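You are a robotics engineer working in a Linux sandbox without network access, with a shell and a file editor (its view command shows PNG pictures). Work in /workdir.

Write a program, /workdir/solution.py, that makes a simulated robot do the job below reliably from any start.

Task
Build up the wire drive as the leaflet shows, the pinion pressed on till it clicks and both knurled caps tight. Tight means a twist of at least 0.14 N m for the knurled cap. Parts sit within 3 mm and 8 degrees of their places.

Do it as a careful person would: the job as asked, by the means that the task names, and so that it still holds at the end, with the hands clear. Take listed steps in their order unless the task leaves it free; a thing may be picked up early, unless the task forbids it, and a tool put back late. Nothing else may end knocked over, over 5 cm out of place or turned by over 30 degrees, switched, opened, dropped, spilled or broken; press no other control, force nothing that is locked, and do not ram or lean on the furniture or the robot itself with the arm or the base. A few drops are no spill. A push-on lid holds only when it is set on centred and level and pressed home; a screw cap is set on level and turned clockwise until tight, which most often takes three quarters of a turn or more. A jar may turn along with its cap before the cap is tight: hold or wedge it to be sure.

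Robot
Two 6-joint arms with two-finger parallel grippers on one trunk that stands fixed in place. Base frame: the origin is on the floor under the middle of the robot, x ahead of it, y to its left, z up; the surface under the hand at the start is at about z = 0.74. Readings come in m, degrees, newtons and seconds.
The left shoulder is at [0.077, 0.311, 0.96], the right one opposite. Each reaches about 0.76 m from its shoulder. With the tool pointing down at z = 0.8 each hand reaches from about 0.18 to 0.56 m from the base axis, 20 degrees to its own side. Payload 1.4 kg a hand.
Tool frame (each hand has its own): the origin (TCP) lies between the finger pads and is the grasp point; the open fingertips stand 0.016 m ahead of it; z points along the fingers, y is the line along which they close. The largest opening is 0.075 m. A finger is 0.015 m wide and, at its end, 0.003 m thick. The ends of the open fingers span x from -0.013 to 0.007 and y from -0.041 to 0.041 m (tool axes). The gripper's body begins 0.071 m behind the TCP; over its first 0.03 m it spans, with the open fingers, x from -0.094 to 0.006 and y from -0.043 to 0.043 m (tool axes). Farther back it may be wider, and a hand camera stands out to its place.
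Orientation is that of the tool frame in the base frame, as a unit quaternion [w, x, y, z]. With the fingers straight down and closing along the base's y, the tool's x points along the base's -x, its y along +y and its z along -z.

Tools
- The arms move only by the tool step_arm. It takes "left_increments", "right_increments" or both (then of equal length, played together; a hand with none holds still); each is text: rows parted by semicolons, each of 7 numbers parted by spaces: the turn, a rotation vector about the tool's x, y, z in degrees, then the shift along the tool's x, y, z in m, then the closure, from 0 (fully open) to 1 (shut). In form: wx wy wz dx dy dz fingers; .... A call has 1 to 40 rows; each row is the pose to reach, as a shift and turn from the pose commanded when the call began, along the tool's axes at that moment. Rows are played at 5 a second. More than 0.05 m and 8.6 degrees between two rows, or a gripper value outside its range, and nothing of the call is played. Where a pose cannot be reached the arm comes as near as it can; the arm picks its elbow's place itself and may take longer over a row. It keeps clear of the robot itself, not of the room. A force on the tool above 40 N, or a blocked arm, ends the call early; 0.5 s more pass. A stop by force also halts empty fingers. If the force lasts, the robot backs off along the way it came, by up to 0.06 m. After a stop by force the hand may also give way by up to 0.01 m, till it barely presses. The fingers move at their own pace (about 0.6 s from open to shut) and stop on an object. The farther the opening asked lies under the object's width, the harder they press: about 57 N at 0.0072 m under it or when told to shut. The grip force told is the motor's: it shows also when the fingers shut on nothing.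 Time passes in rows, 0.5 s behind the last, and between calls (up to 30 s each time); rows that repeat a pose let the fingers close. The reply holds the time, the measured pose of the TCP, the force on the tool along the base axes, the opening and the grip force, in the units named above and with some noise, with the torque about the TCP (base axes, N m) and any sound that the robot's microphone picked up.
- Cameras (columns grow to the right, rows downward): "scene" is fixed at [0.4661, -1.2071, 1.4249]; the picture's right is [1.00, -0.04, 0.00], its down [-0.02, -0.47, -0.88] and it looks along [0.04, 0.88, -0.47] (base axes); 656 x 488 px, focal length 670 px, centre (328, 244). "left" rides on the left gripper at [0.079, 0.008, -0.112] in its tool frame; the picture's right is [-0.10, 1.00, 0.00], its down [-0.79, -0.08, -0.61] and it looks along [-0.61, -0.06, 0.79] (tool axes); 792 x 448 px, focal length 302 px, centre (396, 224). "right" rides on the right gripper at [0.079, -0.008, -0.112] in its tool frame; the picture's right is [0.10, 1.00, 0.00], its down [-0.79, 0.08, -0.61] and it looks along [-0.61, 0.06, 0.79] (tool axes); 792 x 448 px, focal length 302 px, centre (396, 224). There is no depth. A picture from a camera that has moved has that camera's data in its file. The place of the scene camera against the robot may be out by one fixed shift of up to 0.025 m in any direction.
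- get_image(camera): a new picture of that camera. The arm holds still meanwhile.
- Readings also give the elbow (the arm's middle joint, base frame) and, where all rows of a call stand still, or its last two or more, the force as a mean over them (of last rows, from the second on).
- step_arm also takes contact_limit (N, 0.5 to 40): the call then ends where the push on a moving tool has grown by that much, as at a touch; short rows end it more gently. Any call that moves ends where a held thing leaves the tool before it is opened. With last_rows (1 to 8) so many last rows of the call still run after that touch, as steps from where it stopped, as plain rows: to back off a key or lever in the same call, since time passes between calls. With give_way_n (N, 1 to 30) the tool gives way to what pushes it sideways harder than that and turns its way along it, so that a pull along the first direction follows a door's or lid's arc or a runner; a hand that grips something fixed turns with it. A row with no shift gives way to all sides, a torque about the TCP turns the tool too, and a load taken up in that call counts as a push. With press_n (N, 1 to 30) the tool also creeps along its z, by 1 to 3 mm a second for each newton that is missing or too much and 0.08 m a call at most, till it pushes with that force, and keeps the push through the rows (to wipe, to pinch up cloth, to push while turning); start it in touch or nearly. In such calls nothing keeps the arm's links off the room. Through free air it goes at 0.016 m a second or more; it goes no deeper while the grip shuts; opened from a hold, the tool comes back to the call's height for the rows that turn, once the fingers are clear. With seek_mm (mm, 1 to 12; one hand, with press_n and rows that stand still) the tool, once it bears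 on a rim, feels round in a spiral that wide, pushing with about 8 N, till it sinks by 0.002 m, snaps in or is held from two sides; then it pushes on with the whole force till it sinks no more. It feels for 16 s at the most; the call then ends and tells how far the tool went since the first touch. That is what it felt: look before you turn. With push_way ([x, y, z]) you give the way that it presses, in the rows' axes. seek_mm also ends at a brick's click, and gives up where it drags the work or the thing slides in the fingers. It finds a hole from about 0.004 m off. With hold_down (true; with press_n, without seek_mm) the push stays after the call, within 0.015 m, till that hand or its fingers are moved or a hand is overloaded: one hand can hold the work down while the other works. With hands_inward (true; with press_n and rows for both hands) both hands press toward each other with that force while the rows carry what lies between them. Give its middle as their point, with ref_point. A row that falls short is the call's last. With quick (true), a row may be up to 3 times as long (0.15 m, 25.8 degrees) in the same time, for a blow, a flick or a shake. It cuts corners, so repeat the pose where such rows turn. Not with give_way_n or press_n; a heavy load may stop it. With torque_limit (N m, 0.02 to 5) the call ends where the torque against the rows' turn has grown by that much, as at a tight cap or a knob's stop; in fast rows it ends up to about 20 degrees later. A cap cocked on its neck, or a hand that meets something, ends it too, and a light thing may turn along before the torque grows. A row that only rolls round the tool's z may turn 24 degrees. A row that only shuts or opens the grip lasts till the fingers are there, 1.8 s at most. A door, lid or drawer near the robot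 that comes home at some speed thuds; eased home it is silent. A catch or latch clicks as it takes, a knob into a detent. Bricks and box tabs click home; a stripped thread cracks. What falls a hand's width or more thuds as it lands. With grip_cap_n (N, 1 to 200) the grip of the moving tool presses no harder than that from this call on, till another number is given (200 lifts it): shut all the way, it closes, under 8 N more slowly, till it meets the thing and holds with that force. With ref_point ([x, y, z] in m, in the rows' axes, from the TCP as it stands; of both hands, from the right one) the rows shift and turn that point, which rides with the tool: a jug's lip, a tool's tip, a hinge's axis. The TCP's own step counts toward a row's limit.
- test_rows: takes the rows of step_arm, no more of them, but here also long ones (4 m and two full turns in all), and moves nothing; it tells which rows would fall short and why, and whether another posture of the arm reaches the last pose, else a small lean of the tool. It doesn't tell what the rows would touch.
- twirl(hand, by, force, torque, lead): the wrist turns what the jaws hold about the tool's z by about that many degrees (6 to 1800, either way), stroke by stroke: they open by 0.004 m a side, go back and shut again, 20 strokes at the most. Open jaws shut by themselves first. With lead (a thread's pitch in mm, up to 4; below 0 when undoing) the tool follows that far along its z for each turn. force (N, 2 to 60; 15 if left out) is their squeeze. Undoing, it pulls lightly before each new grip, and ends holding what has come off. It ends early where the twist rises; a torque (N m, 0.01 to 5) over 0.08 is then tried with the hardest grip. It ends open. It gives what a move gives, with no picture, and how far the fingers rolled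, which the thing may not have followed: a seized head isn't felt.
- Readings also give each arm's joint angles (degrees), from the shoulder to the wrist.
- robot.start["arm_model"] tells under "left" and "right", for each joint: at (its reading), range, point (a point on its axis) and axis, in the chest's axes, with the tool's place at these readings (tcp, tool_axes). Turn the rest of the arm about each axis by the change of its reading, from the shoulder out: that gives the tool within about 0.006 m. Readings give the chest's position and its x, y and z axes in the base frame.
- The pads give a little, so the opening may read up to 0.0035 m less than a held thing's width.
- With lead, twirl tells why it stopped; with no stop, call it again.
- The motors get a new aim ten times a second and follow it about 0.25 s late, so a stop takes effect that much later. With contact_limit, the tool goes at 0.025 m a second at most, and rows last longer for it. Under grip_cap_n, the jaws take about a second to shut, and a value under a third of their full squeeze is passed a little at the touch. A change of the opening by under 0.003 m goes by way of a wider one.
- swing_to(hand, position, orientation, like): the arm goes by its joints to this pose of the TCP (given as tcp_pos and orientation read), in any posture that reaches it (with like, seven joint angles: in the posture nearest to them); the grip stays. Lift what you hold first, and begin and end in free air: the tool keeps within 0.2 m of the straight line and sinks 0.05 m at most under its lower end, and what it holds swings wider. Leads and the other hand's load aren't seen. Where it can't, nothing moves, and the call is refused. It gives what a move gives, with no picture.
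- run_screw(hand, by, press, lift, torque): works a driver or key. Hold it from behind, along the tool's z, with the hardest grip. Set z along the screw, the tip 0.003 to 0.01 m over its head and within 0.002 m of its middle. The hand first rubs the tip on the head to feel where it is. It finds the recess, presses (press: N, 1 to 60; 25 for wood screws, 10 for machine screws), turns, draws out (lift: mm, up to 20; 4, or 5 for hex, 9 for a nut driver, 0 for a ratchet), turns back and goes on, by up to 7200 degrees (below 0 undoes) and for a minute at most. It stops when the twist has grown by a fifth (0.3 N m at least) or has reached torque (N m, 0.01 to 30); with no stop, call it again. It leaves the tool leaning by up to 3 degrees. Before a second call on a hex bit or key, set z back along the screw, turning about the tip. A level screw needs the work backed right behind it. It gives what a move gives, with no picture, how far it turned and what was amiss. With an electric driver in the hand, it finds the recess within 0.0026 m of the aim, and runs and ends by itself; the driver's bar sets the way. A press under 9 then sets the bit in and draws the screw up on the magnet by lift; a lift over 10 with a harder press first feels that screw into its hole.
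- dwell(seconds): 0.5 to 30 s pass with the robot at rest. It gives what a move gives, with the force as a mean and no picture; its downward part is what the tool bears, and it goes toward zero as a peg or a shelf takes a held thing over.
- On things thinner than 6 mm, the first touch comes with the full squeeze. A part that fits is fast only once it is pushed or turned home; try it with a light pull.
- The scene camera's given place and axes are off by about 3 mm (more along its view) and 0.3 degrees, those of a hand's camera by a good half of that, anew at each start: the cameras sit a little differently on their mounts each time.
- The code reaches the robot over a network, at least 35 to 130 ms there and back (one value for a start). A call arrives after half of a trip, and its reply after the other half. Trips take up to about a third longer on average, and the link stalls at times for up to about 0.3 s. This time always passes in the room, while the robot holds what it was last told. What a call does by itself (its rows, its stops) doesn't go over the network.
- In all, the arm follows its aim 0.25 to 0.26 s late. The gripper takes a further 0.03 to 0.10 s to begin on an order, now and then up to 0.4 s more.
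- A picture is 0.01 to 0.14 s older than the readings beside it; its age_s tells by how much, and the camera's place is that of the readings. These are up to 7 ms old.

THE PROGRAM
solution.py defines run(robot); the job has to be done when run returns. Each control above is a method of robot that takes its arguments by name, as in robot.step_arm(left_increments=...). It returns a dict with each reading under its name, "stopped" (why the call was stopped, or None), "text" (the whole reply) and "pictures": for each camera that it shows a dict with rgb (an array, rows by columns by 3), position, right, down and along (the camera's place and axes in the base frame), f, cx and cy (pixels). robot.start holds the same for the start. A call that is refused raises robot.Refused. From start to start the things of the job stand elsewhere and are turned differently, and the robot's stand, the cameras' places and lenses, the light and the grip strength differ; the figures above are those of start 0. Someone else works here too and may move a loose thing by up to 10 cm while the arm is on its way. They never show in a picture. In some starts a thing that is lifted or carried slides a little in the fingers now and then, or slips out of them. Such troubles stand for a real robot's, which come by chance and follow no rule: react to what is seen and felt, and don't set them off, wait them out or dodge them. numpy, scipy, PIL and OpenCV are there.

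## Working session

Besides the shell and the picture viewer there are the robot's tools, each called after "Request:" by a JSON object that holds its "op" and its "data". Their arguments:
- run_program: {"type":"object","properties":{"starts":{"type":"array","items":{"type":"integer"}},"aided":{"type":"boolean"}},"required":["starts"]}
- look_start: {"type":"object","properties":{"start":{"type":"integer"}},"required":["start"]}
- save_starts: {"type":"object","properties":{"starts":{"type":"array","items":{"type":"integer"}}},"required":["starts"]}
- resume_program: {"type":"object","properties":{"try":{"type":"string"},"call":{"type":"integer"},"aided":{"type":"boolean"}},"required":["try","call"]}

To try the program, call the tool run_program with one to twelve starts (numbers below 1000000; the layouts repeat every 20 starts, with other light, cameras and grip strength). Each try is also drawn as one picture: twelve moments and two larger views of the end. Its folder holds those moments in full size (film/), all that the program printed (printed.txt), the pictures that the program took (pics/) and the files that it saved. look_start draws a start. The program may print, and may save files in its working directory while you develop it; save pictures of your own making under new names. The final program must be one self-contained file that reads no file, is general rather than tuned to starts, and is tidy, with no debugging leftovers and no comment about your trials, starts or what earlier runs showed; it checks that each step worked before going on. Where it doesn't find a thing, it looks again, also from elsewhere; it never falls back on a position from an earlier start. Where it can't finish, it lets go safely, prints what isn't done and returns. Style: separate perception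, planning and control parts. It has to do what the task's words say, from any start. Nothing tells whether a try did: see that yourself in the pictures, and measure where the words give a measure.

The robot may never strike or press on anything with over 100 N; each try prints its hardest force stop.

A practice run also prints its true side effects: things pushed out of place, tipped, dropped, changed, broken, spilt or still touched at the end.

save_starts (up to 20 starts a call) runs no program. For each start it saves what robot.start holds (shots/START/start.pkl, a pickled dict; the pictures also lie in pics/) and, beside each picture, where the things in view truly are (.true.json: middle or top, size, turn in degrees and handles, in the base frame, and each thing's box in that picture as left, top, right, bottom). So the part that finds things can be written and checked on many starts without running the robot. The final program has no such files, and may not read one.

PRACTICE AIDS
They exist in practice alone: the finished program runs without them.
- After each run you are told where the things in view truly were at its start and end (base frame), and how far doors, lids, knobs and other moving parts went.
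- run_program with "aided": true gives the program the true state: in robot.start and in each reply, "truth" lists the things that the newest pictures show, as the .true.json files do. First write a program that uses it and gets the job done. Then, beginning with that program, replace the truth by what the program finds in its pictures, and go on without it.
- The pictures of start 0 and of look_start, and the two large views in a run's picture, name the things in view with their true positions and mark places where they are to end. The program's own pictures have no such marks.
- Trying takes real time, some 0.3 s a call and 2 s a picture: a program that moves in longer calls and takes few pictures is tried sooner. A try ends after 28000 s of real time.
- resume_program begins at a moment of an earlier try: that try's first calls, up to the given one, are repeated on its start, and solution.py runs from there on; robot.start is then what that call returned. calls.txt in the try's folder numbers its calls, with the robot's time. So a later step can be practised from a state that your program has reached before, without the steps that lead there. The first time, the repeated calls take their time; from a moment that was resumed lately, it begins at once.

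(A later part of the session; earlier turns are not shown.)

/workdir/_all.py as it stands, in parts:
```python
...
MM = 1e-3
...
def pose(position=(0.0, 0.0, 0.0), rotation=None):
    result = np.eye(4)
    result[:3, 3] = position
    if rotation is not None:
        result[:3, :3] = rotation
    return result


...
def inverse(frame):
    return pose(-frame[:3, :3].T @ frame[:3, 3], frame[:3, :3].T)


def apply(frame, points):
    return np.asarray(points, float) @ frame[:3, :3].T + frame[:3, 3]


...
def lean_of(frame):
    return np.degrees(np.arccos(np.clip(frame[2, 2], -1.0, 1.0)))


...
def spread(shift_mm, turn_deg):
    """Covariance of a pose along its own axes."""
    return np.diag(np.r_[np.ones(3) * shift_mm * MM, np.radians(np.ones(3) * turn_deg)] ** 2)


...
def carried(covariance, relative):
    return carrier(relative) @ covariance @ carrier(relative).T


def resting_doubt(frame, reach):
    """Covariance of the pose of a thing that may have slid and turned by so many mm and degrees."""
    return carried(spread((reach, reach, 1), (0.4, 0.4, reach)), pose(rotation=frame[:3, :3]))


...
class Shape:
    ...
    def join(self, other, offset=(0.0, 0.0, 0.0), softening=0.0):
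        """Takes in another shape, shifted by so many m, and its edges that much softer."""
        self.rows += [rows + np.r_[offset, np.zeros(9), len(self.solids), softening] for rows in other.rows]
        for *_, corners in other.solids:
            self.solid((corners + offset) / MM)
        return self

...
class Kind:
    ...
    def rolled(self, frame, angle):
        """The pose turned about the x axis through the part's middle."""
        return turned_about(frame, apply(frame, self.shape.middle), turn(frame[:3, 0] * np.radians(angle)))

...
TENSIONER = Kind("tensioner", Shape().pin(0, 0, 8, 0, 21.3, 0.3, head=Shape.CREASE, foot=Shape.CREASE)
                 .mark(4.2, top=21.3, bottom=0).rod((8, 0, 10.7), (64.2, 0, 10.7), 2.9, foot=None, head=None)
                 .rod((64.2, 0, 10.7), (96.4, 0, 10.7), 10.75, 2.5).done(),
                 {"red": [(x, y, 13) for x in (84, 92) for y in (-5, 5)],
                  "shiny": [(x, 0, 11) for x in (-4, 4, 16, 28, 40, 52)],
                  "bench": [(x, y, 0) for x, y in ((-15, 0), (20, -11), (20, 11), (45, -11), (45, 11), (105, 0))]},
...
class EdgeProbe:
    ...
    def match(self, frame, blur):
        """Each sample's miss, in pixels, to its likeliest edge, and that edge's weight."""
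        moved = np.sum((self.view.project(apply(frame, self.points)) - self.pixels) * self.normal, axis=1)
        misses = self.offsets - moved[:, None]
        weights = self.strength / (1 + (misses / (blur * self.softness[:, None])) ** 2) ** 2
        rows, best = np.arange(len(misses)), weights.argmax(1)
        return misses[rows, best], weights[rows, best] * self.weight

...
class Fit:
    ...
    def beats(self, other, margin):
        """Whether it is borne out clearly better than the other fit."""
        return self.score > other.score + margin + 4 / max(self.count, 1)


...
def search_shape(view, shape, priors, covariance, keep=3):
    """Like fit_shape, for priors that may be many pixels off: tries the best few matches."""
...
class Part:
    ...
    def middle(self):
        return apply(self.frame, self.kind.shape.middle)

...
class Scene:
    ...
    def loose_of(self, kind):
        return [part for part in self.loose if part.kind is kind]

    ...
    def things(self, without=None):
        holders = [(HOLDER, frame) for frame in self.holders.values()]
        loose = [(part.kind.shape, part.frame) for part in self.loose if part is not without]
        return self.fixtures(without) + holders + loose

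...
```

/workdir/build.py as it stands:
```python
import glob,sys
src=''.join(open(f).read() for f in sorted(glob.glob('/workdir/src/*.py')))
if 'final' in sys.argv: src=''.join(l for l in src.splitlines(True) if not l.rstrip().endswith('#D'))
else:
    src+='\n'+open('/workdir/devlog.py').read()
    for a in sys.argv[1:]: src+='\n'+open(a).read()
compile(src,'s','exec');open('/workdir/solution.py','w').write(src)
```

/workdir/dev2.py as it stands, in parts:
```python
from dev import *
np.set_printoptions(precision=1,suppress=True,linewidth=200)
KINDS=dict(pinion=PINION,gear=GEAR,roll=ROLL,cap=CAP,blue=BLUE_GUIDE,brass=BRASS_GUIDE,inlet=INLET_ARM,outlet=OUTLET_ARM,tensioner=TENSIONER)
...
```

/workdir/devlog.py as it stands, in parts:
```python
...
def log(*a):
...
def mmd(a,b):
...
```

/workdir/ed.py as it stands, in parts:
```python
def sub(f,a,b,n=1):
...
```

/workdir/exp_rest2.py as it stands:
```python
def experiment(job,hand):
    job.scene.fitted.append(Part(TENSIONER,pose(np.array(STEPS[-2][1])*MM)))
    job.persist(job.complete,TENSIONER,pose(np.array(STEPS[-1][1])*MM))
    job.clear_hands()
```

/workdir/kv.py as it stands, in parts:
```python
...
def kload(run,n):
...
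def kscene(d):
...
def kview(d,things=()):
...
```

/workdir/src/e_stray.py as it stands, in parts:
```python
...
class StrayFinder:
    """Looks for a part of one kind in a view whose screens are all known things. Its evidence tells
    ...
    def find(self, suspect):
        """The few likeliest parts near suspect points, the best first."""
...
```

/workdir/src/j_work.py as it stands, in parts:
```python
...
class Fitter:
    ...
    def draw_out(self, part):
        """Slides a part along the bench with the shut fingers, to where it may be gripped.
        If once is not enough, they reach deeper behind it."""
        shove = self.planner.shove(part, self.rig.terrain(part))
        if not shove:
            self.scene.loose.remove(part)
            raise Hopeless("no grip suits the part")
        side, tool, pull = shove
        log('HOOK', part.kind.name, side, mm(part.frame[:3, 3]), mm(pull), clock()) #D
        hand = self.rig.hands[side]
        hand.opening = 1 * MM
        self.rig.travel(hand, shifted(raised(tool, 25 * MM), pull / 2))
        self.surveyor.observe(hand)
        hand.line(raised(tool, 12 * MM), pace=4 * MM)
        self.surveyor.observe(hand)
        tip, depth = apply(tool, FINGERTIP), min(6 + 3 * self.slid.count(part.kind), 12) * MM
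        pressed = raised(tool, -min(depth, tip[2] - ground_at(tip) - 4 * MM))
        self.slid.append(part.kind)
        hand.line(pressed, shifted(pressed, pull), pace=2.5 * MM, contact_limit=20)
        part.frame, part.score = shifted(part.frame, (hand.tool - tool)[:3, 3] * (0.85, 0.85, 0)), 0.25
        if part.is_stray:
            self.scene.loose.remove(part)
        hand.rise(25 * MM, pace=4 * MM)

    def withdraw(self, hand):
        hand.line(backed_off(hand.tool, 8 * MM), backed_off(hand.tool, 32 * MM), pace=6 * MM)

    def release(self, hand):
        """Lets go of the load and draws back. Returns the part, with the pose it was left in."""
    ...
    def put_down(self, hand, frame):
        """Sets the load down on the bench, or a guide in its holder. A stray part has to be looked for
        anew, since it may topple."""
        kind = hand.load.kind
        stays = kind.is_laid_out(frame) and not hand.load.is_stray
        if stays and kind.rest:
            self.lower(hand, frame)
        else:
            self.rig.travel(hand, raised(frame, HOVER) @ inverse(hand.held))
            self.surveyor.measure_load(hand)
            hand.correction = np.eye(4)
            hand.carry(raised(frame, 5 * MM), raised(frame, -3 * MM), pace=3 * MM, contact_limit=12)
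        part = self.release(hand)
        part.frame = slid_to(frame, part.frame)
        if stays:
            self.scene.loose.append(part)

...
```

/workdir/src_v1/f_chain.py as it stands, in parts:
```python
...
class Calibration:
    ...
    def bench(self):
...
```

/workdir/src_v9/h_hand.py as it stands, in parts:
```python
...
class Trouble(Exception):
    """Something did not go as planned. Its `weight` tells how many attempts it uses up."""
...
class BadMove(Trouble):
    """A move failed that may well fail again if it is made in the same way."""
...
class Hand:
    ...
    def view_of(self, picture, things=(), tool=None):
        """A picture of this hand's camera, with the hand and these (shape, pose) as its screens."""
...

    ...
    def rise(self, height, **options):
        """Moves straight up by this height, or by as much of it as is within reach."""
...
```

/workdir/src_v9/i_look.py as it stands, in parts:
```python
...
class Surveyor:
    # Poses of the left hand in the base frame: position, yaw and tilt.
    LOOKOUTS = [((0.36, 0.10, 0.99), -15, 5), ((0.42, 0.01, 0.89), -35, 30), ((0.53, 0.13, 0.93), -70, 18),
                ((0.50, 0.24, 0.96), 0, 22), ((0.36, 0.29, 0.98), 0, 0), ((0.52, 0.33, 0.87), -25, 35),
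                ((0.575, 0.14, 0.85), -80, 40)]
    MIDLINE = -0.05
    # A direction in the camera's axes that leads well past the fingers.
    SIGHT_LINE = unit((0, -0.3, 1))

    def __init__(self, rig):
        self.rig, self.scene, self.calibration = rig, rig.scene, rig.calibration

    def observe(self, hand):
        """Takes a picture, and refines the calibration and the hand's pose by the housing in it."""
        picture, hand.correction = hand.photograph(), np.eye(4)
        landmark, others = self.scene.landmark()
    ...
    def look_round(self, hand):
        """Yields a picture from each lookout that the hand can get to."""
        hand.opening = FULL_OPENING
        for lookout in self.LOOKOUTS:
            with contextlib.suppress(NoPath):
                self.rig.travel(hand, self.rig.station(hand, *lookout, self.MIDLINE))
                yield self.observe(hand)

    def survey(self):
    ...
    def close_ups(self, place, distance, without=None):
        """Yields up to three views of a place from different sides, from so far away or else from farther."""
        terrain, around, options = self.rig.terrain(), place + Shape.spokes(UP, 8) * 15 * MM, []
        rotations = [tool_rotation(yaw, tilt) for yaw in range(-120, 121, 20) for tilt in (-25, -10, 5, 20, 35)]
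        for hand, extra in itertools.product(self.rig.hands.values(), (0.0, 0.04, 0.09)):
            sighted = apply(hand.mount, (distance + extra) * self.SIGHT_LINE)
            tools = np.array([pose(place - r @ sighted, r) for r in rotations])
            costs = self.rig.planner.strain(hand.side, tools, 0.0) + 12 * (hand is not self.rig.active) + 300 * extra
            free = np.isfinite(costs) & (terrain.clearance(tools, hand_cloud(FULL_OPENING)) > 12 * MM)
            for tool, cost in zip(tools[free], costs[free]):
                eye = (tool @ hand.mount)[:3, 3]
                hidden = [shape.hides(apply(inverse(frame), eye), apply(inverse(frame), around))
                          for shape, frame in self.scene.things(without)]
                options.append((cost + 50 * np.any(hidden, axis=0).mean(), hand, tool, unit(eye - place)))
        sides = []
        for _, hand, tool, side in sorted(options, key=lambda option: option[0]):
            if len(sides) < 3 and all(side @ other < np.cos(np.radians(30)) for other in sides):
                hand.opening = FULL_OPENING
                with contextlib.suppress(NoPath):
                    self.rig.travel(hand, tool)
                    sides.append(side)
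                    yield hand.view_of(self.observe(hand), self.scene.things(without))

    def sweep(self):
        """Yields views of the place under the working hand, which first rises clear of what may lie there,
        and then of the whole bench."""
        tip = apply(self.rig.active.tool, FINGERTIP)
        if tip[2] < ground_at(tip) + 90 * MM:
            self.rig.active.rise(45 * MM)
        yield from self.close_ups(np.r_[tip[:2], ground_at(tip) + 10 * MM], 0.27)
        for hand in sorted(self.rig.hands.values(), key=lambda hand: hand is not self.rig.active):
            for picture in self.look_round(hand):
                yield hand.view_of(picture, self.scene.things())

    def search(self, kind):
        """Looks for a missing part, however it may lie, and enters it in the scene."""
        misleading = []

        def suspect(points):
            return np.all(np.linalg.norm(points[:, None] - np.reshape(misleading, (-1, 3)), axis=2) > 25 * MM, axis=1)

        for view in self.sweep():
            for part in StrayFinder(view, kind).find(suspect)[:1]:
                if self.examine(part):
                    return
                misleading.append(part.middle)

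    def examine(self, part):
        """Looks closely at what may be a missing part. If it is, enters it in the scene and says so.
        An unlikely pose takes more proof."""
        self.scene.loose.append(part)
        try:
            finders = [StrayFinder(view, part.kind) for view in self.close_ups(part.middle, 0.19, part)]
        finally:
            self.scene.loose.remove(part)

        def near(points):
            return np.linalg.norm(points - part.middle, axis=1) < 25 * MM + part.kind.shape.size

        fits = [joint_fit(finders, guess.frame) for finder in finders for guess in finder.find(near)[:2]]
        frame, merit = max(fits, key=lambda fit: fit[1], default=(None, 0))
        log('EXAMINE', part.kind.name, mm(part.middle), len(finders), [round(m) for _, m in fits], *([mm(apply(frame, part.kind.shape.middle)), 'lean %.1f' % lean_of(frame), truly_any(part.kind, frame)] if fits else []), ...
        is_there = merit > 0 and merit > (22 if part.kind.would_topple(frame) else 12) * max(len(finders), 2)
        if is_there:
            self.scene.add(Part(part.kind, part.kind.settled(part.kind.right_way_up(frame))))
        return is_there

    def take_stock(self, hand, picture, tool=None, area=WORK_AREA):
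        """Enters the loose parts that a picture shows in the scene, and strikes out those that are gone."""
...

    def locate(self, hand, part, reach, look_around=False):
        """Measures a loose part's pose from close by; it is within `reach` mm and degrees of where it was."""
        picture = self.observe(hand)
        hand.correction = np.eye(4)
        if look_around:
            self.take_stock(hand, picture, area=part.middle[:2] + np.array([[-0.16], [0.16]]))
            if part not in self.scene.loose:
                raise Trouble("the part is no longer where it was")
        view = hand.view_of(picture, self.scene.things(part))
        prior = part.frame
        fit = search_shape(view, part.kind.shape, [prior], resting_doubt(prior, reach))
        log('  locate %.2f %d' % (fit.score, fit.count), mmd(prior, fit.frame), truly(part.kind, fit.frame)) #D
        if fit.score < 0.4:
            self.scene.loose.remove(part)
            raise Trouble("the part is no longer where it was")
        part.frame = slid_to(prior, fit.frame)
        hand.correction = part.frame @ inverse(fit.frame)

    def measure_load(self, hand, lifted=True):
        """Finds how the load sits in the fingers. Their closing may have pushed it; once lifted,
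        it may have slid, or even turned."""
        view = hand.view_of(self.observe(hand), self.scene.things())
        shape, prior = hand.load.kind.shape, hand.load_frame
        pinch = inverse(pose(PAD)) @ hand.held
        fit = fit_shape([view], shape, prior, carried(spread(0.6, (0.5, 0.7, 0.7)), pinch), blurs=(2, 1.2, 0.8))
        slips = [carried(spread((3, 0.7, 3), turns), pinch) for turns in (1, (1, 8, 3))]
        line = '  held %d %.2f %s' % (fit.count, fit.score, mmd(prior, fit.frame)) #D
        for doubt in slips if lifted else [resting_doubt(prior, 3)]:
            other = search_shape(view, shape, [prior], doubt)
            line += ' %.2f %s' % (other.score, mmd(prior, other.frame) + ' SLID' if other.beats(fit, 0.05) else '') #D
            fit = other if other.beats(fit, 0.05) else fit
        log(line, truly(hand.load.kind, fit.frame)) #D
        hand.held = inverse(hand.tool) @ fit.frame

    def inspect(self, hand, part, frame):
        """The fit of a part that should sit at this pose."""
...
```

```bash
cd /workdir && ls runs | tail -30 && grep -n -E "STEP|locate|held|TROUBLE|HOOK|EXAMINE|pic " runs/055_start190/log.txt | cut -c1-200 | sed -n 1,140p
```

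```text
046_start179
046_start180
046_start181
046_start182
046_start183
047_start177
047_start181
048_start177
049_start181
050_start181
051_start177
052_start184
052_start187
052_start190
052_start193
052_start196
053_start204
053_start205
053_start206
053_start207
053_start208
053_start209
053_start210
053_start211
053_start212
053_start213
053_start214
053_start215
054_start190
055_start190
1:HOOK tensioner right [268.9 -90.7 -68. ] [-46.  -38.6   0. ] call 662 t=0 cpu=12
4:  pic 1 call 664 t=1231 cpu=12
7:  pic 2 call 666 t=1234 cpu=12
10:STEP tensioner right hold 0 180 44 leans 0 0 yaws -169 -100 from [ 229.2 -123.6  -68. ] to [  40. -280.  -68.] cost 33 call 668 t=1243 cpu=13
13:  pic 3 call 670 t=1249 cpu=13
16:TROUBLE the part is no longer where it was call 670 t=1249 cpu=14
17:HOOK tensioner right [267.7 -87.5 -68. ] [-43.2 -41.7   0. ] call 670 t=1249 cpu=26
20:  pic 4 call 672 t=1267 cpu=27
23:  pic 5 call 674 t=1269 cpu=27
26:STEP tensioner right hold 0 180 44 leans 0 0 yaws -173 -100 from [ 229.7 -122.9  -68. ] to [  40. -280.  -68.] cost 44 call 676 t=1279 cpu=28
29:  pic 6 call 678 t=1285 cpu=28
32:TROUBLE the part is no longer where it was call 678 t=1285 cpu=29
33:HOOK tensioner right [265.3 -87.2 -68. ] [-26.3 -53.9   0. ] call 678 t=1285 cpu=42
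36:  pic 7 call 680 t=1303 cpu=42
39:  pic 8 call 682 t=1306 cpu=42
42:HOOK tensioner right [ 242.6 -133.1  -68. ] [  6.3 -59.7   0. ] call 684 t=1315 cpu=54
45:  pic 9 call 686 t=1336 cpu=55
48:  pic 10 call 688 t=1338 cpu=55
51:STEP tensioner right hold 0 180 50 leans 0 0 yaws -177 -100 from [ 249.3 -184.   -68. ] to [  40. -280.  -68.] cost 41 call 690 t=1348 cpu=56
54:  pic 11 call 692 t=1353 cpu=56
57:TROUBLE the part is no longer where it was call 692 t=1353 cpu=57
58:HOOK tensioner right [260.7 -94.2 -68. ] [-54.8 -24.4   0. ] call 692 t=1353 cpu=69
61:  pic 12 call 694 t=1371 cpu=70
64:  pic 13 call 696 t=1374 cpu=70
67:HOOK tensioner right [ 212.8 -116.1  -68. ] [-32.  -14.2   0. ] call 698 t=1383 cpu=80
70:  pic 14 call 700 t=1398 cpu=80
73:  pic 15 call 702 t=1400 cpu=80
76:HOOK tensioner right [ 184.  -127.9  -68. ] [ -6.3 -59.7   0. ] call 704 t=1408 cpu=88
79:  pic 16 call 706 t=1417 cpu=88
82:  pic 17 call 708 t=1420 cpu=89
85:STEP tensioner right hold 0 180 30 leans 0 0 yaws 178 -100 from [ 178.2 -176.1  -68. ] to [  40. -280.  -68.] cost 22 call 710 t=1430 cpu=90
88:  pic 18 call 712 t=1434 cpu=91
91:TROUBLE the part is no longer where it was call 712 t=1434 cpu=91
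92:HOOK tensioner right [ 241.  -115.3  -68. ] [-18.5 -57.1   0. ] call 712 t=1434 cpu=102
95:  pic 19 call 714 t=1450 cpu=102
98:  pic 20 call 716 t=1453 cpu=102
101:HOOK tensioner right [ 231.4 -159.6  -68. ] [-18.5 -57.1   0. ] call 718 t=1463 cpu=115
105:  pic 21 call 721 t=1478 cpu=115
108:  pic 22 call 723 t=1480 cpu=115
111:HOOK tensioner right [ 218.4 -207.1  -68. ] [-58.7 -12.5   0. ] call 725 t=1490 cpu=133
114:  pic 23 call 727 t=1512 cpu=133
117:  pic 24 call 729 t=1515 cpu=134
120:HOOK tensioner right [ 182.3 -216.   -68. ] [-18.5 -57.1   0. ] call 731 t=1525 cpu=151
124:  pic 25 call 734 t=1544 cpu=151
127:  pic 26 call 736 t=1547 cpu=151
130:STEP tensioner right hold 0 180 30 leans 0 0 yaws 159 -100 from [ 167.7 -261.   -68. ] to [  40. -280.  -68.] cost 22 call 738 t=1557 cpu=153
133:  pic 27 call 740 t=1560 cpu=153
136:TROUBLE the part is no longer where it was call 740 t=1560 cpu=153
137:STEP tensioner right hold 0 0 -10 leans 0 0 yaws 124 -20 from [ 133.7 -279.6  -68. ] to [ -80. -340.  -68.] cost 23 call 740 t=1560 cpu=154
140:  pic 28 call 742 t=1567 cpu=154
141:  locate 0.60 163 [2.7 -0.4 0.2|0.1 -0.0 0.4] 
144:  pic 29 call 744 t=1569 cpu=155
145:  locate 0.65 182 [0.1 -2.0 -0.0|0.1 0.0 -0.1] 
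150:  pic 30 call 747 t=1572 cpu=155
151:  held 90 0.46 [0.8 -0.2 -0.2|0.2 0.0 0.3] 0.48  
155:  pic 31 call 750 t=1579 cpu=155
156:  held 91 0.42 [0.0 0.3 -0.0|0.1 -0.1 0.2] 0.42  0.46  
161:STEP tensioner right hold 0 0 25 leans 0 0 yaws -20 0 from [ -81.1 -340.7  -68. ] to [-10. -68.  15.] cost 6 call 754 t=1585 cpu=156
164:  pic 32 call 756 t=1588 cpu=156
165:  locate 0.55 173 [0.3 0.9 0.5|-0.1 -0.4 -0.3] 
168:  pic 33 call 758 t=1590 cpu=156
169:  locate 0.51 167 [-0.1 0.0 0.3|-0.0 -0.4 0.2] 
174:  pic 34 call 761 t=1593 cpu=156
175:  held 98 0.27 [0.1 -0.3 0.6|0.2 0.4 0.1] 0.27  
179:  pic 35 call 764 t=1598 cpu=157
180:  held 98 0.32 [-0.0 0.0 0.2|0.1 0.2 -0.1] 0.40  0.41  
183:  pic 36 call 766 t=1600 cpu=157
184:  held 98 0.31 [0.1 0.0 0.4|-0.1 0.3 -0.1] 0.36  0.39  
192:  pic 37 call 770 t=1604 cpu=158
193:  held 96 0.32 [0.1 -0.1 0.2|-0.0 0.1 0.0] 0.38  0.37  
200:  pic 38 call 774 t=1610 cpu=158
201:  held 95 0.32 [0.1 0.2 -0.1|-0.0 -0.1 -0.2] 0.36  0.38  
209:  pic 39 call 778 t=1614 cpu=158
210:  held 91 0.32 [-0.0 -0.0 -0.1|-0.0 -0.0 -0.1] 0.38  0.42 [-3.2 9.6 7.0|5.0 -2.3 -10.5] SLID 
215:  pic 40 call 781 t=1617 cpu=159
216:  held 108 0.29 [0.0 -0.1 0.2|0.1 -0.0 0.1] 0.31  0.39 [-9.6 7.6 -0.0|4.4 -8.3 -8.7] SLID 
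219:  pic 41 call 783 t=1620 cpu=159
220:  held 128 0.36 [0.3 -0.2 -0.3|0.0 -0.2 0.2] 0.38  0.36  
226:  pic 42 call 786 t=1623 cpu=160
227:  held 128 0.31 [0.0 0.2 -0.1|-0.1 0.1 -0.2] 0.37  0.39 [-9.9 7.0 4.1|4.4 -10.9 -6.9] SLID 
230:TROUBLE a pose is out of reach call 787 t=1624 cpu=160
234:TROUBLE the arm fell short of its aim call 790 t=1630 cpu=160
240:  pic 43 call 795 t=1636 cpu=160
241:  held 143 0.06 [-0.2 -0.3 -0.2|0.0 -0.1 0.2] 0.10  0.20 [-1.7 -19.3 10.2|1.0 12.7 14.8] SLID 
246:STEP tensioner right hold 1 20 8 leans 0 0 yaws -19 0 from [ -89.3 -364.4  -68. ] to [-10. -68.  15.] cost 10 call 799 t=1643 cpu=160
250:  pic 44 call 802 t=1647 cpu=161
251:  locate 0.19 77 [11.7 -13.1 0.4|0.0 0.0 3.3] 
252:TROUBLE the part is no longer where it was call 802 t=1647 cpu=161
256:  pic 45 call 805 t=1651 cpu=161
259:  pic 46 call 807 t=1656 cpu=164
262:  pic 47 call 809 t=1660 cpu=164
265:  pic 48 call 811 t=1666 cpu=164
266:EXAMINE tensioner [ -19.7 -393.5  -56.8] 3 [184, 99, 184, 106, 185, 184] [ -22.  -392.7  -53.6] lean 45.3  call 811 t=1666 cpu=172
267:STEP tensioner right hold 2 0 0 leans 45 0 yaws -4 -40 from [ -67.  -396.5  -62. ] to [ -80. -340.  -68.] cost 20 call 811 t=1666 cpu=174
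270:  pic 49 call 813 t=1680 cpu=174
271:  locate 0.86 182 [1.1 0.9 -0.5|-0.0 0.0 0.2] 
274:  pic 50 call 815 t=1682 cpu=175
275:  locate 0.87 181 [0.1 -0.1 -0.7|-0.0 0.1 0.0] 
280:  pic 51 call 818 t=1685 cpu=175
281:  held 113 0.75 [0.1 0.1 0.3|-0.3 0.0 -0.2] 0.76  
285:  pic 52 call 821 t=1690 cpu=175
286:  held 113 0.73 [-0.1 -0.1 0.1|-0.1 0.1 0.1] 0.73  0.73  
294:  pic 53 call 828 t=1700 cpu=176
297:  pic 54 call 830 t=1705 cpu=178
300:  pic 55 call 832 t=1709 cpu=178
303:  pic 56 call 834 t=1715 cpu=179
304:EXAMINE tensioner [ -44.4 -368.3  -58. ] 3 [155, 64, 154, 66, 155, 44] [ -47.3 -367.9  -54.8] lean 0.5  call 834 t=1715 cpu=186
305:STEP tensioner right hold 1 30 8 leans 0 0 yaws -40 0 from [ -81.1 -339.5  -68. ] to [-10. -68.  15.] cost 10 call 834 t=1715 cpu=186
308:  pic 57 call 836 t=1726 cpu=186
309:  locate 0.88 112 [1.7 0.1 -0.1|-0.0 -0.1 0.1] 
312:  pic 58 call 838 t=1728 cpu=187
313:  locate 0.89 102 [-0.5 0.1 -0.4|0.0 -0.1 0.3] 
318:  pic 59 call 841 t=1732 cpu=187
319:  held 60 0.74 [0.1 -0.1 0.0|-0.0 -0.0 -0.4] 0.75  
323:  pic 60 call 844 t=1736 cpu=187
324:  held 64 0.77 [-0.1 0.0 -0.1|-0.1 -0.0 0.1] 0.78  0.81  
327:  pic 61 call 846 t=1738 cpu=187
328:  held 62 0.80 [0.0 -0.0 -0.0|-0.1 0.0 0.0] 0.81  0.81  
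334:  pic 62 call 849 t=1741 cpu=188
335:  held 63 0.80 [-0.0 0.0 0.0|-0.1 0.1 0.0] 0.80  0.80  
343:  pic 63 call 854 t=1747 cpu=188
```

```bash
cd /workdir && cat src/e_stray.py; grep -n "def resting_doubt" -A8 src/*.py; grep -n "def slid_to" -A8 src/*.py; grep -n "class Scene" -A75 src/g_plan.py; grep -n "class Trouble" -A25 src/*.py
```

```text
# ----------------------------------------------------------------------------
# Perception: finding a stray part, which may lie anywhere and in any pose
# ----------------------------------------------------------------------------

# The things that a part may come to lie on, each with the area of its top.
LEDGES = {HOUSING: np.array([(-45, -115), (80, 115)]) * MM, HOLDER: np.array([(-18, -30), (19, 31)]) * MM}


def axes_along(way):
    """A rotation whose z axis points this way."""
    first = Shape.spokes(way, 1)[0]
    return np.transpose([first, np.cross(way, first), way])


def fill(canvas, pixels, value=1.0):
    cv2.fillConvexPoly(canvas, cv2.convexHull(np.int32(np.clip(pixels, -4000, 4000) * 16)), value, shift=4)


class Templates:
    """A kind's silhouette and edges as seen from all round, as spectra to correlate with a picture.
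    An edge is a complex number with twice its angle."""

    SIDE, RADIUS = 96, 21

    def __init__(self, kind):
        self.shape, self.cell = kind.shape, kind.shape.size / self.RADIUS
        if kind.is_round:
            polar, azimuth = np.linspace(0, np.pi, 17), 0.0
        else:
            polar, azimuth = np.arccos(np.linspace(-1, 1, 260)), np.arange(260) * np.pi * (3 - np.sqrt(5))
        ways = np.c_[np.sin(polar) * np.cos(azimuth), np.sin(polar) * np.sin(azimuth), np.cos(polar)]
        self.axes = np.array([axes_along(way) for way in ways])
        self.spectra = fft.rfft2(fft.ifftshift(np.float32([self.drawn(axes) for axes in self.axes]), (2, 3))).conj()

    def drawn(self, axes):
        def flat(points):
            return (points - self.shape.middle) @ axes[:, :2] / self.cell + self.SIDE / 2

        body, edges = np.zeros((self.SIDE, self.SIDE)), np.zeros((self.SIDE, self.SIDE), complex)
        for *_, corners in self.shape.solids:
            fill(body, flat(corners))
        rim = cv2.dilate(body, np.ones((7, 7))) - body
        points, tangents, _ = self.shape.edges(self.shape.middle - 0.3 * axes[:, 2])
        along = tangents @ axes[:, :2] @ (1, 1j)
        for share in np.linspace(-0.4, 0.4, 5):
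            columns, rows = np.round(flat(points + share * Shape.SPACING * MM * tangents)).astype(int).T
            np.add.at(edges, (rows, columns), 0.3 * along * np.exp(1j * np.angle(along)) / np.abs(along).sum())
        layers = body / body.sum() - rim / rim.sum(), edges.real, edges.imag
        return [cv2.GaussianBlur(layer, (0, 0), 0.7) for layer in layers]

    def matches(self, view, evidence, anchor):
        """Yields the poses around a point that suit the picture best, each after its score, which favours
        lying low. The picture is redrawn as if the level of that point were seen from afar."""
        ray = unit(anchor - view.camera[:3, 3])
        cells = np.moveaxis(np.mgrid[:2 * self.SIDE, :2 * self.SIDE][::-1], 0, -1) / 2 - 0.25 - self.SIDE / 2
        inner = slice(self.RADIUS + 3, self.SIDE - self.RADIUS - 2)
        for spin in range(0, 360, 10):
            axes = axes_along(ray) @ turn_z(spin)
            steps = self.cell * (axes[:, :2].T - np.outer(axes[2, :2], ray) / ray[2])
            pixels = np.float32(view.project(anchor + cells @ steps))
            colours = view.colours(pixels)
            likeness, novelty = cv2.split(cv2.remap(evidence, pixels, None, cv2.INTER_LINEAR))
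            right, down = (cv2.Sobel(colours, cv2.CV_32F, *order, scale=0.125) for order in ((1, 0), (0, 1)))
            edges = -np.einsum("yxc,yxc->yx", *[right + 1j * down] * 2)
            edges /= np.abs(edges) + (2 * FAINT_EDGE) ** 2
            layers = [cv2.resize(layer * novelty, None, fx=0.5, fy=0.5, interpolation=cv2.INTER_AREA)
                      for layer in (likeness, edges.real, edges.imag)]
            heights = np.max(self.axes @ axes[2] @ (self.shape.middle - self.shape.corners).T, axis=1)
            low = np.flatnonzero(heights < 41 * MM)
            scores = fft.irfft2(np.einsum("tlyx,lyx->tyx", self.spectra[low], fft.rfft2(layers)))[:, inner, inner]
            scores -= 0.4 * heights[low, None, None] / self.shape.size
            for best in np.argsort(-scores.max((1, 2)))[:5]:
                row, column = np.unravel_index(scores[best].argmax(), scores[best].shape)
                middle = anchor + (np.array([column, row]) + inner.start - self.SIDE / 2) @ steps
                yield scores[best].max(), pose(middle, axes @ self.axes[low[best]].T) @ pose(-self.shape.middle)


class StrayFinder:
    """Looks for a part of one kind in a view whose screens are all known things. Its evidence tells
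    for each pixel how well the colour suits the part, and how likely something unknown shows there.
    A true part has `ground` around it, unlike one drawn on the leaflet."""

    # About how high the middle of a fallen part lies.
    HEIGHT = 11 * MM

    def __init__(self, view, kind):
        self.view, self.kind, self.shape = view, kind, kind.shape
        self.ledges = [(shape, frame) for shape, frame, _ in view.screens if shape in LEDGES]
        shares = Palette(view).shares
        novelty, tops = np.ones(view.rgb.shape[:2], np.float32), np.zeros(view.rgb.shape[:2], np.float32)
        solids = [(apply(frame, solid[3]), shape in LEDGES and solid is shape.solids[0])
                  for shape, frame, _ in view.screens for solid in shape.solids]
        for corners, is_ledge in sorted(solids, key=lambda solid: solid[0][:, 2].max()):
            fill(novelty, view.project(corners), 1.0 if is_ledge else 0.25)
        for shape, frame in self.ledges:
            fill(tops, view.project(apply(frame, shape.solids[0][3])))
        self.stuff = shares[next(iter(kind.spots))]
        likeness = np.maximum(self.stuff, 0.55 * (1 - shares["bench"] - (shares["black"] + shares["wood"]) * tops))
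        self.evidence, self.ground = np.dstack([likeness, novelty]), np.maximum(shares["bench"], tops)

    def anchors(self, suspect):
        """Suspect points over the bench and the ledges where the kind's colour shows, the clearest first."""
        points = np.vstack([grid(WORK_AREA, 3 * MM, BENCH + self.HEIGHT)]
                           + [apply(frame, grid(LEDGES[shape], 3 * MM, self.HEIGHT)) for shape, frame in self.ledges])
        points = points[suspect(points) & (np.linalg.norm(points - self.view.camera[:3, 3], axis=1) < 0.45)]
        novel = np.float32(self.stuff * (self.evidence[..., 1] > 0.5))
        strength = self.view.sample(cv2.GaussianBlur(novel, (0, 0), 3) - 0.7 * cv2.blur(novel, (91, 91)), points)
        strength *= self.view.sample(cv2.blur(self.ground, (91, 91)), points) > 0.15
        points = points[np.argsort(-strength)[:np.sum(strength > 0.2)]]
        points = points[self.view.shows(points)]
        while len(points):
            yield points[0]
            points = points[np.linalg.norm(points - points[0], axis=1) > self.shape.size]

    def grounded(self, frame, ground):
        """The pose slid along the line of sight till the part rests at this height."""
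        ray = apply(frame, self.shape.middle) - self.view.camera[:3, 3]
        return shifted(frame, ray * (ground - apply(frame, self.shape.corners)[:, 2].min()) / ray[2])

    def merit(self, fit):
        """How much of the picture a fit explains, by its edges and its colours; below 0 if it is poor."""
        body = np.zeros(self.stuff.shape, np.float32)
        for *_, corners in self.shape.solids:
            fill(body, self.view.project(apply(fit.frame, corners)))
        rim = cv2.dilate(body, np.ones((25, 25))) - body
        likeness, setting = (np.average(layer, weights=area * self.evidence[..., 1] + 1e-6)
                             for layer, area in ((self.evidence[..., 0], body), (self.ground, rim)))
        return fit.count * (fit.score * min(1.0, likeness / 0.4, setting / 0.25) - 0.45)

    def refined(self, frame, shift=4, angle=8):
        return search_shape(self.view, self.shape, [frame], carried(spread(shift, angle), pose(-self.shape.middle)), 2)

    def distinct(self, frames, count):
        parts = []
        for frame in frames:
            part = Part(self.kind, self.kind.right_way_up(frame))
            if len(parts) < count and not any(part.is_like(other) for other in parts):
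                parts.append(part)
        return parts

    def find(self, suspect):
        """The few likeliest parts near suspect points, the best first."""
        templates, trials = templates_of(self.kind), []
        for anchor in itertools.islice(self.anchors(suspect), 16 if self.kind.is_round else 5):
            trials += [(score, self.grounded(frame, anchor[2] - self.HEIGHT))
                       for score, frame in templates.matches(self.view, self.evidence, anchor)]
        trials.sort(key=lambda trial: -trial[0])
        fits = [self.refined(part.frame) for part in self.distinct([frame for _, frame in trials], 20)]
        if fits and self.kind is TENSIONER:
            best = max(fits, key=self.merit).frame
            fits += [self.refined(self.kind.rolled(best, angle), 2, 4) for angle in range(12, 180, 12)]
        merits = [self.merit(fit) for fit in fits]
        return self.distinct([fits[i].frame for i in np.argsort(merits)[::-1] if merits[i] > 8], 3)


templates_of = functools.lru_cache(None)(Templates)


def joint_fit(finders, frame):
    """The pose near this one that several views agree on, and its merit. One view tells distance poorly."""
    middle = finders[0].shape.middle
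    for doubt in ((4, 8), (1.5, 3)):
        fits = [finder.refined(frame, *doubt) for finder in finders]
        merits = [finder.merit(fit) for finder, fit in zip(finders, fits)]
        information, pull = np.linalg.inv(spread(20, 20)), np.zeros(6)
        for finder, fit, merit in zip(finders, fits, merits):
            ray = np.r_[middle - apply(inverse(fit.frame), finder.view.camera[:3, 3]), 0, 0, 0]
            noise = carried(spread(0.7, 1.5), pose(-middle)) + 0.001 * np.outer(ray, ray)
            weight = np.linalg.inv(fit.covariance + noise)
            information += (merit > 0) * weight
            pull += (merit > 0) * weight @ step_between(frame, fit.frame)
        frame = nudged(frame, np.linalg.solve(information, pull))
    return frame, sum(merits)


src/a_geometry.py:138:def resting_doubt(frame, reach):
src/a_geometry.py-139-    """Covariance of the pose of a thing that may have slid and turned by so many mm and degrees."""
src/a_geometry.py-140-    return carried(spread((reach, reach, 1), (0.4, 0.4, reach)), pose(rotation=frame[:3, :3]))
src/a_geometry.py-141-
src/a_geometry.py-142-
src/a_geometry.py:116:def slid_to(frame, other):
src/a_geometry.py-117-    """The frame, slid and turned on the level to where the other is."""
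src/a_geometry.py-118-    return pose(np.r_[other[:2, 3], frame[2, 3]], turn_z(yaw_of(other @ inverse(frame))) @ frame[:3, :3])
src/a_geometry.py-119-
src/a_geometry.py-120-
src/a_geometry.py-121-def spread(shift_mm, turn_deg):
src/a_geometry.py-122-    """Covariance of a pose along its own axes."""
src/a_geometry.py-123-    return np.diag(np.r_[np.ones(3) * shift_mm * MM, np.radians(np.ones(3) * turn_deg)] ** 2)
src/a_geometry.py-124-
12:class Scene:
13-    """What is believed to stand where."""
14-
15-    def __init__(self):
16-        self.loose, self.fitted, self.holders = [], [], {}
17-
18-    def loose_of(self, kind):
19-        return [part for part in self.loose if part.kind is kind]
20-
21-    def unfitted(self, kind):
22-        return sum(step[0] is kind for step in STEPS) - sum(part.kind is kind for part in self.fitted)
23-
24-    def fixtures(self, without=None):
25-        """The housing, first, with what is fitted to it, as (shape, pose)."""
26-        return [(HOUSING, np.eye(4))] + [(part.kind.shape, part.frame) for part in self.fitted if part is not without]
27-
28-    def things(self, without=None):
29-        holders = [(HOLDER, frame) for frame in self.holders.values()]
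30-        loose = [(part.kind.shape, part.frame) for part in self.loose if part is not without]
31-        return self.fixtures(without) + holders + loose
32-
33-    def landmark(self):
34-        """The housing as one shape with the round parts on it, which sit most exactly; and all other things."""
35-        shape, others = Shape().join(HOUSING), self.things()[1 + len(self.fitted):]
36-        for part in self.fitted:
37-            if part.kind.is_round:
38-                shape.join(part.kind.shape, part.frame[:3, 3], 0.5)
39-            else:
40-                others.append((part.kind.shape, part.frame))
41-        return shape.done(20), others
42-
43-    def add(self, part):
44-        self.loose.append(part)
45-        if part.kind.rest and not part.is_stray:
46-            self.holders[part.kind] = part.frame
47-
48-    def admit(self, new):
49-        """Takes in a sighting, unless it is faint or a better one stands against it."""
50-        kind = new.kind
51-        if new.score < 0.2 or any(kind.shape.meets(new.frame, *fixture) for fixture in self.fixtures()):
52-            return
53-        known = next((part for part in self.loose if part.is_like(new)), None)
54-        if known:
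55-            if new.score / new.distance > known.score / max(known.distance, 0.2):
56-                known.frame, known.distance = new.frame, new.distance
57-            known.score = max(known.score, new.score)
58-            self.loose.remove(known)
59-            self.add(known)
60-        else:
61-            rivals = [part for part in self.loose if part.meets(new) or new.meets(part)]
62-            kin = [part for part in self.loose_of(kind) if part not in rivals]
63-            if len(kin) >= self.unfitted(kind) and new.score < 0.45:
64-                rivals.append(min(kin, key=lambda part: part.score))
65-            if any(part.score >= new.score for part in rivals):
66-                return
67-            log('  new', kind.name, '%.2f' % new.score, mm(new.frame[:3, 3]), round(yaw_of(new.frame)), [part.kind.name for part in rivals]) #D
68-            self.loose = [part for part in self.loose if part not in rivals]
69-            self.add(new)
70-
71-
72-class Terrain:
73-    """The heights of things on a millimetre grid, widened by several margins."""
74-
75-    MARGINS = (1, 2, 3, 4, 6, 10, 15)
76-    CORNER = WORK_AREA[0]
77-
78-    def __init__(self, things):
79-        heights = np.full(np.round((WORK_AREA[1] - self.CORNER) / MM).astype(int), BENCH, np.float32)
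80-        for shape, frame in things:
81-            for planes, _, _, corners in shape.solids:
82-                cells = (apply(frame, corners)[:, :2] - self.CORNER) / MM
83-                low, high = (np.clip(edge, 0, heights.shape).astype(int) for edge in (cells.min(0), cells.max(0) + 1))
84-                normals = planes[:, :3] @ frame[:3, :3].T
85-                places = (np.moveaxis(np.mgrid[low[0]:high[0], low[1]:high[1]], 0, -1) + 0.5) * MM + self.CORNER
86-                rises = np.where(np.abs(normals[:, 2]) < 1e-4, 1e-4, normals[:, 2])
87-                levels = (normals @ frame[:3, 3] - planes[:, 3] - places @ normals[:, :2].T) / rises
src/h_hand.py:5:class Trouble(Exception):
src/h_hand.py-6-    """Something did not go as planned. Its `weight` tells how many attempts it uses up."""
src/h_hand.py-7-
src/h_hand.py-8-    weight = 1
src/h_hand.py-9-
src/h_hand.py-10-
src/h_hand.py-11-class BadMove(Trouble):
src/h_hand.py-12-    """A move failed that may well fail again if it is made in the same way."""
src/h_hand.py-13-
src/h_hand.py-14-
src/h_hand.py-15-class NoPath(BadMove):
src/h_hand.py-16-    """The hand cannot get to a place."""
src/h_hand.py-17-
src/h_hand.py-18-
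src/h_hand.py-19-class Hopeless(Trouble):
src/h_hand.py-20-    """A part shows from nowhere, or lies where the hands cannot get at it."""
src/h_hand.py-21-
src/h_hand.py-22-    weight = 4
src/h_hand.py-23-
src/h_hand.py-24-
src/h_hand.py-25-def camera_pose(picture):
src/h_hand.py-26-    axes = np.transpose([picture["right"], picture["down"], picture["along"]])
src/h_hand.py-27-    return pose(picture["position"], Rotation.from_matrix(axes).as_matrix())
src/h_hand.py-28-
src/h_hand.py-29-
src/h_hand.py-30-class Hand:
```

```bash
cd /workdir && cat > t50.py <<'E'
from kv import *
import re,time
def test(run,n):
    d=kload(run,n);S=kscene(d)
    tip=apply(d['tool'],[0,0,0.04])
    ps=S.loose_of(TENSIONER)
    if not ps: return
    part=min(ps,key=lambda p:np.linalg.norm(p.middle-tip))
    T=inverse(d['correction'])@d['tool']
    d['tool']=T
    view=kview(d,S.things(part));kind=part.kind
    fit=search_shape(view,kind.shape,[part.frame],resting_doubt(part.frame,5))
    t=time.time()
    out=[]
    for a in range(30,180,30):
        f=search_shape(view,kind.shape,[kind.rolled(fit.frame,a)],carried(spread(1.5,(10,2,2)),pose(-kind.shape.middle)),2)
        out.append(f)
    f=search_shape(view,kind.shape,[kind.rolled(fit.frame,a) for a in range(30,180,30)],carried(spread(1.5,(10,2,2)),pose(-kind.shape.middle)))
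    print(run,n,'%.2f'%fit.score,int(lean_of(part.frame)),'|',' '.join('%.2f/%d'%(f.score,lean_of(f.frame)) for f in out),'| %.2f/%d'%(f.score,lean_of(f.frame)),'TIP' if f.beats(fit,0.03) else '','%.2f'%(time.time()-t))
for n in (28,29,32,33,49,50,57,58): test('055_start190',n)
for f in sorted(glob.glob('runs/04[0-3]_*/log.txt'))[::2]:
    kind=None
    for l in open(f):
        if l.startswith('STEP'): kind=re.match(r'STEP (.*?) (left|right)',l)[1]
        if l.startswith('  pic'): n=l.split()[1]
        if l.startswith('  locate') and kind=='tensioner':
            try: test(f.split('/')[1],n)
            except FileNotFoundError: pass
E
export OMP_NUM_THREADS=1 OPENBLAS_NUM_THREADS=1; python build.py >/dev/null; timeout 550 python t50.py > t50.out; head -8 t50.out; wc -l t50.out; tail -n +9 t50.out | awk '{split($12,a,"/"); print a[1]-$3, $0}' | sort -g | tail -8
```

```text
055_start190 28 0.60 0 | 0.56/34 0.66/72 0.66/73 0.56/117 0.59/127 | 0.66/72 TIP 0.26
055_start190 29 0.64 0 | 0.62/24 0.73/73 0.73/73 0.68/93 0.62/124 | 0.73/73 TIP 0.28
055_start190 32 0.55 0 | 0.63/41 0.83/75 0.83/76 0.74/86 0.61/133 | 0.83/75 TIP 0.41
055_start190 33 0.51 0 | 0.63/51 0.83/74 0.83/76 0.82/77 0.60/150 | 0.83/74 TIP 0.38
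055_start190 49 0.86 45 | 0.86/45 0.66/10 0.67/60 0.72/91 0.70/108 | 0.86/45  0.22
055_start190 50 0.87 45 | 0.87/45 0.67/19 0.67/64 0.73/91 0.86/133 | 0.87/45  0.26
055_start190 57 0.88 0 | 0.88/0 0.44/66 0.65/106 0.67/109 0.88/179 | 0.88/0  0.24
055_start190 58 0.89 0 | 0.88/0 0.37/45 0.59/107 0.55/119 0.89/179 | 0.89/179  0.21
84 t50.out
0.01 043_start148 111 0.83 0 | 0.83/0 0.47/89 0.44/100 0.46/104 0.84/179 | 0.84/179  0.39
0.02 042_start111 96 0.77 0 | 0.79/0 0.46/59 0.47/90 0.50/132 0.79/179 | 0.79/179  0.35
0.02 042_start111 97 0.76 0 | 0.77/0 0.43/69 0.51/90 0.48/130 0.78/178 | 0.78/178  0.35
0.02 042_start115 112 0.75 0 | 0.76/1 0.54/88 0.54/89 0.49/133 0.77/178 | 0.77/178  0.36
0.02 043_start135 104 0.77 0 | 0.79/1 0.47/71 0.53/100 0.48/109 0.78/179 | 0.79/1  0.25
0.02 043_start139 114 0.68 0 | 0.69/0 0.46/54 0.49/110 0.53/120 0.70/179 | 0.70/179  0.22
0.04 043_start145 130 0.72 16 | 0.77/14 0.51/102 0.51/103 0.40/128 0.76/165 | 0.76/165  0.34
0.05 043_start145 131 0.72 16 | 0.76/14 0.45/100 0.50/103 0.41/160 0.77/165 | 0.77/165  0.37
```

```bash
cd /workdir && cat > /tmp/e.py <<'E'
from ed import sub
f='src/i_look.py'
sub(f,'''        """Yields up to three views of a place from different sides, from so far away or else from farther."""''',
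'''        """Yields up to three pictures of a place from different sides, from so far away or else from farther."""''')
sub(f,'''                    yield hand.view_of(self.observe(hand), self.scene.things(without))
''','''                    yield self.observe(hand)
''')
sub(f,'''        """Yields views of the place under''','''        """Yields pictures of the place under''')
sub(f,'''            for picture in self.look_round(hand):
                yield hand.view_of(picture, self.scene.things())
''','''            yield from self.look_round(hand)
''')
sub(f,'''        for view in self.sweep():
            for part in StrayFinder(view, kind).find(suspect)[:1]:
''','''        for picture in self.sweep():
            for part in StrayFinder(self.rig.active.view_of(picture, self.scene.things()), kind).find(suspect)[:1]:
''')
sub(f,'''            finders = [StrayFinder(view, part.kind) for view in self.close_ups(part.middle, 0.19, part)]
''','''            finders = [StrayFinder(self.rig.active.view_of(picture, self.scene.things(part)), part.kind)
                       for picture in self.close_ups(part.middle, 0.19, part)]
''')
sub(f,'''    def locate(self, hand, part, reach, look_around=False):
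''','''    def revisit(self, part):
        """Looks where a part has got to that was slid along the bench."""
        for picture in itertools.islice(self.close_ups(part.middle, 0.23, part), 1):
            self.take_stock(self.rig.active, picture, area=part.middle[:2] + self.VICINITY)

    def locate(self, hand, part, reach, look_around=False):
''')
sub(f,'''area=part.middle[:2] + np.array([[-0.16], [0.16]]))''','''area=part.middle[:2] + self.VICINITY)''')
sub(f,'''    MIDLINE = -0.05
''','''    MIDLINE = -0.05
    VICINITY = np.array([[-0.16], [0.16]])
''')
sub(f,'''        if fit.score < 0.4:
            self.scene.loose.remove(part)
            raise Trouble("the part is no longer where it was")
''','''        if fit.score < 0.4 or (part.kind is TENSIONER and not part.is_stray and has_tipped(view, part.kind, fit)):
            self.scene.loose.remove(part)
            raise Trouble("the part no longer lies as it did")
''')
sub(f,'''        """Finds how the load sits in the fingers. Their closing may have pushed it; once lifted,
        it may have slid, or even turned."""''','''        """Finds how the load sits in the fingers, and says whether that showed clearly. Their closing
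        may have pushed it; once lifted, it may have slid, or even turned."""''')
sub(f,'''            line += ' %.2f %s' % (other.score, mmd(prior, other.frame) + ' SLID' if other.beats(fit, 0.05) else '') #D
            fit = other if other.beats(fit, 0.05) else fit
''','''            line += ' %.2f %s' % (other.score, mmd(prior, other.frame) + ' SLID' if other.score > 0.43 and other.beats(fit, 0.05) else '') #D
            fit = other if other.score > 0.43 and other.beats(fit, 0.05) else fit
''')
sub(f,'''        hand.held = inverse(hand.tool) @ fit.frame
''','''        hand.held = inverse(hand.tool) @ fit.frame
        return fit.score > 0.35
''')
sub('src/e_stray.py','''def joint_fit(finders, frame):''','''def has_tipped(view, kind, fit):
    """Whether a long part lies rolled onto its side, in which pose it looks much as in the fitted one."""
    doubt = carried(spread(1.5, (10, 2, 2)), pose(-kind.shape.middle))
    others = [kind.rolled(fit.frame, angle) for angle in (-75, 75)]
    return search_shape(view, kind.shape, others, doubt).beats(fit, 0.03)


def joint_fit(finders, frame):''')
f='src/j_work.py'
sub(f,'''            self.surveyor.measure_load(hand)
            if lean_of(hand.load_frame) < 2:
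                break
''','''            shows = self.surveyor.measure_load(hand)
            if shows and lean_of(hand.load_frame) < 2:
                break
        if not shows:
            raise BadMove("the part sits askew in the fingers")
''')
sub(f,'''        if part.is_stray:
            self.scene.loose.remove(part)
        hand.rise(25 * MM, pace=4 * MM)
''','''        hand.rise(25 * MM, pace=4 * MM)
        if part.is_stray:
            self.scene.loose.remove(part)
        else:
            self.surveyor.revisit(part)
''')
E
PYTHONPATH=. python /tmp/e.py && python t49.py | tail -14 | cut -c1-220; grep -l HOOK runs/04[0-3]_*/log.txt; python res.py 052_start190 183 exp_rest2.py; grep -n "def travel" -A32 src/h_hand.py; grep -n "def rise" -A12 src/h_hand.py
```

```text
loc ('tensioner', True) 10 [0.71 0.71 0.71 0.8 ] ('043_start145', '131')
68
(0.46, 'tensioner', '042_start114', '119', 'held 144 0.22 [-0.2 0.4 0.3|-0.2 -0.1 0.4] 0.46 [-0.3 5.1 0.7|-0.1 0.0 -4.7] SLID')
(0.47, 'tensioner', '043_start141', '139', 'held 145 0.27 [0.4 -0.3 0.4|0.0 -0.0 -0.0] 0.47 [4.2 -2.9 0.2|-0.0 -0.0 3.8] SLID')
(0.52, 'pinion', '041_start108', '17', 'held 65 0.37 [0.4 0.1 0.2|0.0 -0.1 0.0] 0.52 [1.7 2.6 0.5|0.1 -0.0 0.0] SLID')
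(0.52, 'tensioner', '043_start145', '132', 'held 97 0.37 [-0.0 0.1 0.2|0.5 0.1 -0.1] 0.52 [0.4 2.0 -0.4|-0.1 0.2 -0.6] SLID')
(0.56, 'tensioner', '042_start122', '104', 'held 170 0.33 [0.0 -0.1 0.1|0.2 -0.0 -0.1] 0.56 [2.3 -2.5 1.2|-0.5 0.2 4.2] SLID')
(0.58, 'tensioner', '043_start145', '133', 'held 101 0.43 [-0.0 -0.2 0.1|-0.2 0.1 0.0] 0.48  0.58 [-0.3 -1.4 0.3|-4.0 0.3 1.7] SLID')
(0.61, 'feed roll', '043_start130', '45', 'held 167 0.51 [-0.6 -0.6 -0.2|0.0 0.2 0.1] 0.61 [2.6 -2.2 2.6|-0.2 -0.1 0.0] SLID')
(0.62, 'tensioner', '041_start124', '118', 'held 172 0.35 [0.4 -0.0 0.4|0.4 0.1 -0.2] 0.62 [4.0 -2.1 -0.6|0.0 -0.1 3.8] SLID')
(0.63, 'feed roll', '042_start122', '44', 'held 186 0.47 [0.2 -0.1 0.4|-0.2 -2.1 -0.1] 0.63 [1.5 -0.1 0.4|-0.0 -0.3 -0.0] SLID')
(0.63, 'tensioner', '052_start184', '367', 'held 167 0.38 [0.0 0.1 -0.0|-0.1 -0.1 0.0] 0.63 [3.0 -1.7 0.0|-0.0 -0.1 2.0] SLID')
(0.64, 'feed roll', '043_start130', '46', 'held 137 0.47 [0.1 -0.2 -0.3|0.2 0.3 -0.0] 0.64 [5.1 -2.9 -5.3|2.4 2.8 0.0] SLID 0.62')
(0.65, 'brass wire guide', '047_start177', '122', 'held 42 0.45 [0.0 0.0 0.6|0.5 -0.0 0.1] 0.65 [0.4 4.9 1.4|-0.1 -0.0 -1.0] SLID')
runs/040_start104/log.txt
runs/041_start119/log.txt
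runs/041_start124/log.txt
runs/041_start125/log.txt
runs/042_start110/log.txt
runs/043_start139/log.txt
runs/043_start144/log.txt
runs/043_start145/log.txt
resume 052_start190 call 661
243:    def travel(self, hand, goal):
244-        if self.active is not hand:
245-            self.park()
246-        self.active, hand.correction = hand, np.eye(4)
247-        postures = self.planner.route(hand.side, hand.angles, goal, hand.cloud(), self.terrain())
248-        if postures is None:
249-            raise NoPath("there is no free path")
250-        hand.follow(postures)
251-
252-    def park(self):
253-        if self.active:
254-            self.travel(self.active, self.station(self.active, *self.PARKING))
255-        self.active = None
256-
257-
194:    def rise(self, height, **options):
195-        """Moves straight up by this height, or by as much of it as is within reach."""
196-        for share in (1, 0.7, 0.4):
197-            with contextlib.suppress(BadMove):
198-                return self.line(raised(self.tool, share * height), **options)
199-
200-    def relax(self):
201-        """Takes the strain out of the arm."""
202-        self.line(self.tool, pace=4 * MM)
203-
204-    def set_opening(self, opening, **options):
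205-        self.opening = opening
206-        self.play([self.command], **options)
```

```bash
cd /workdir && sed -i 's/other.score > 0.43 and/other.score > 0.43 * lifted and/' src/i_look.py && python res.py 052_start190 183 exp_rest2.py
```

```text
resume 052_start190 call 661
```

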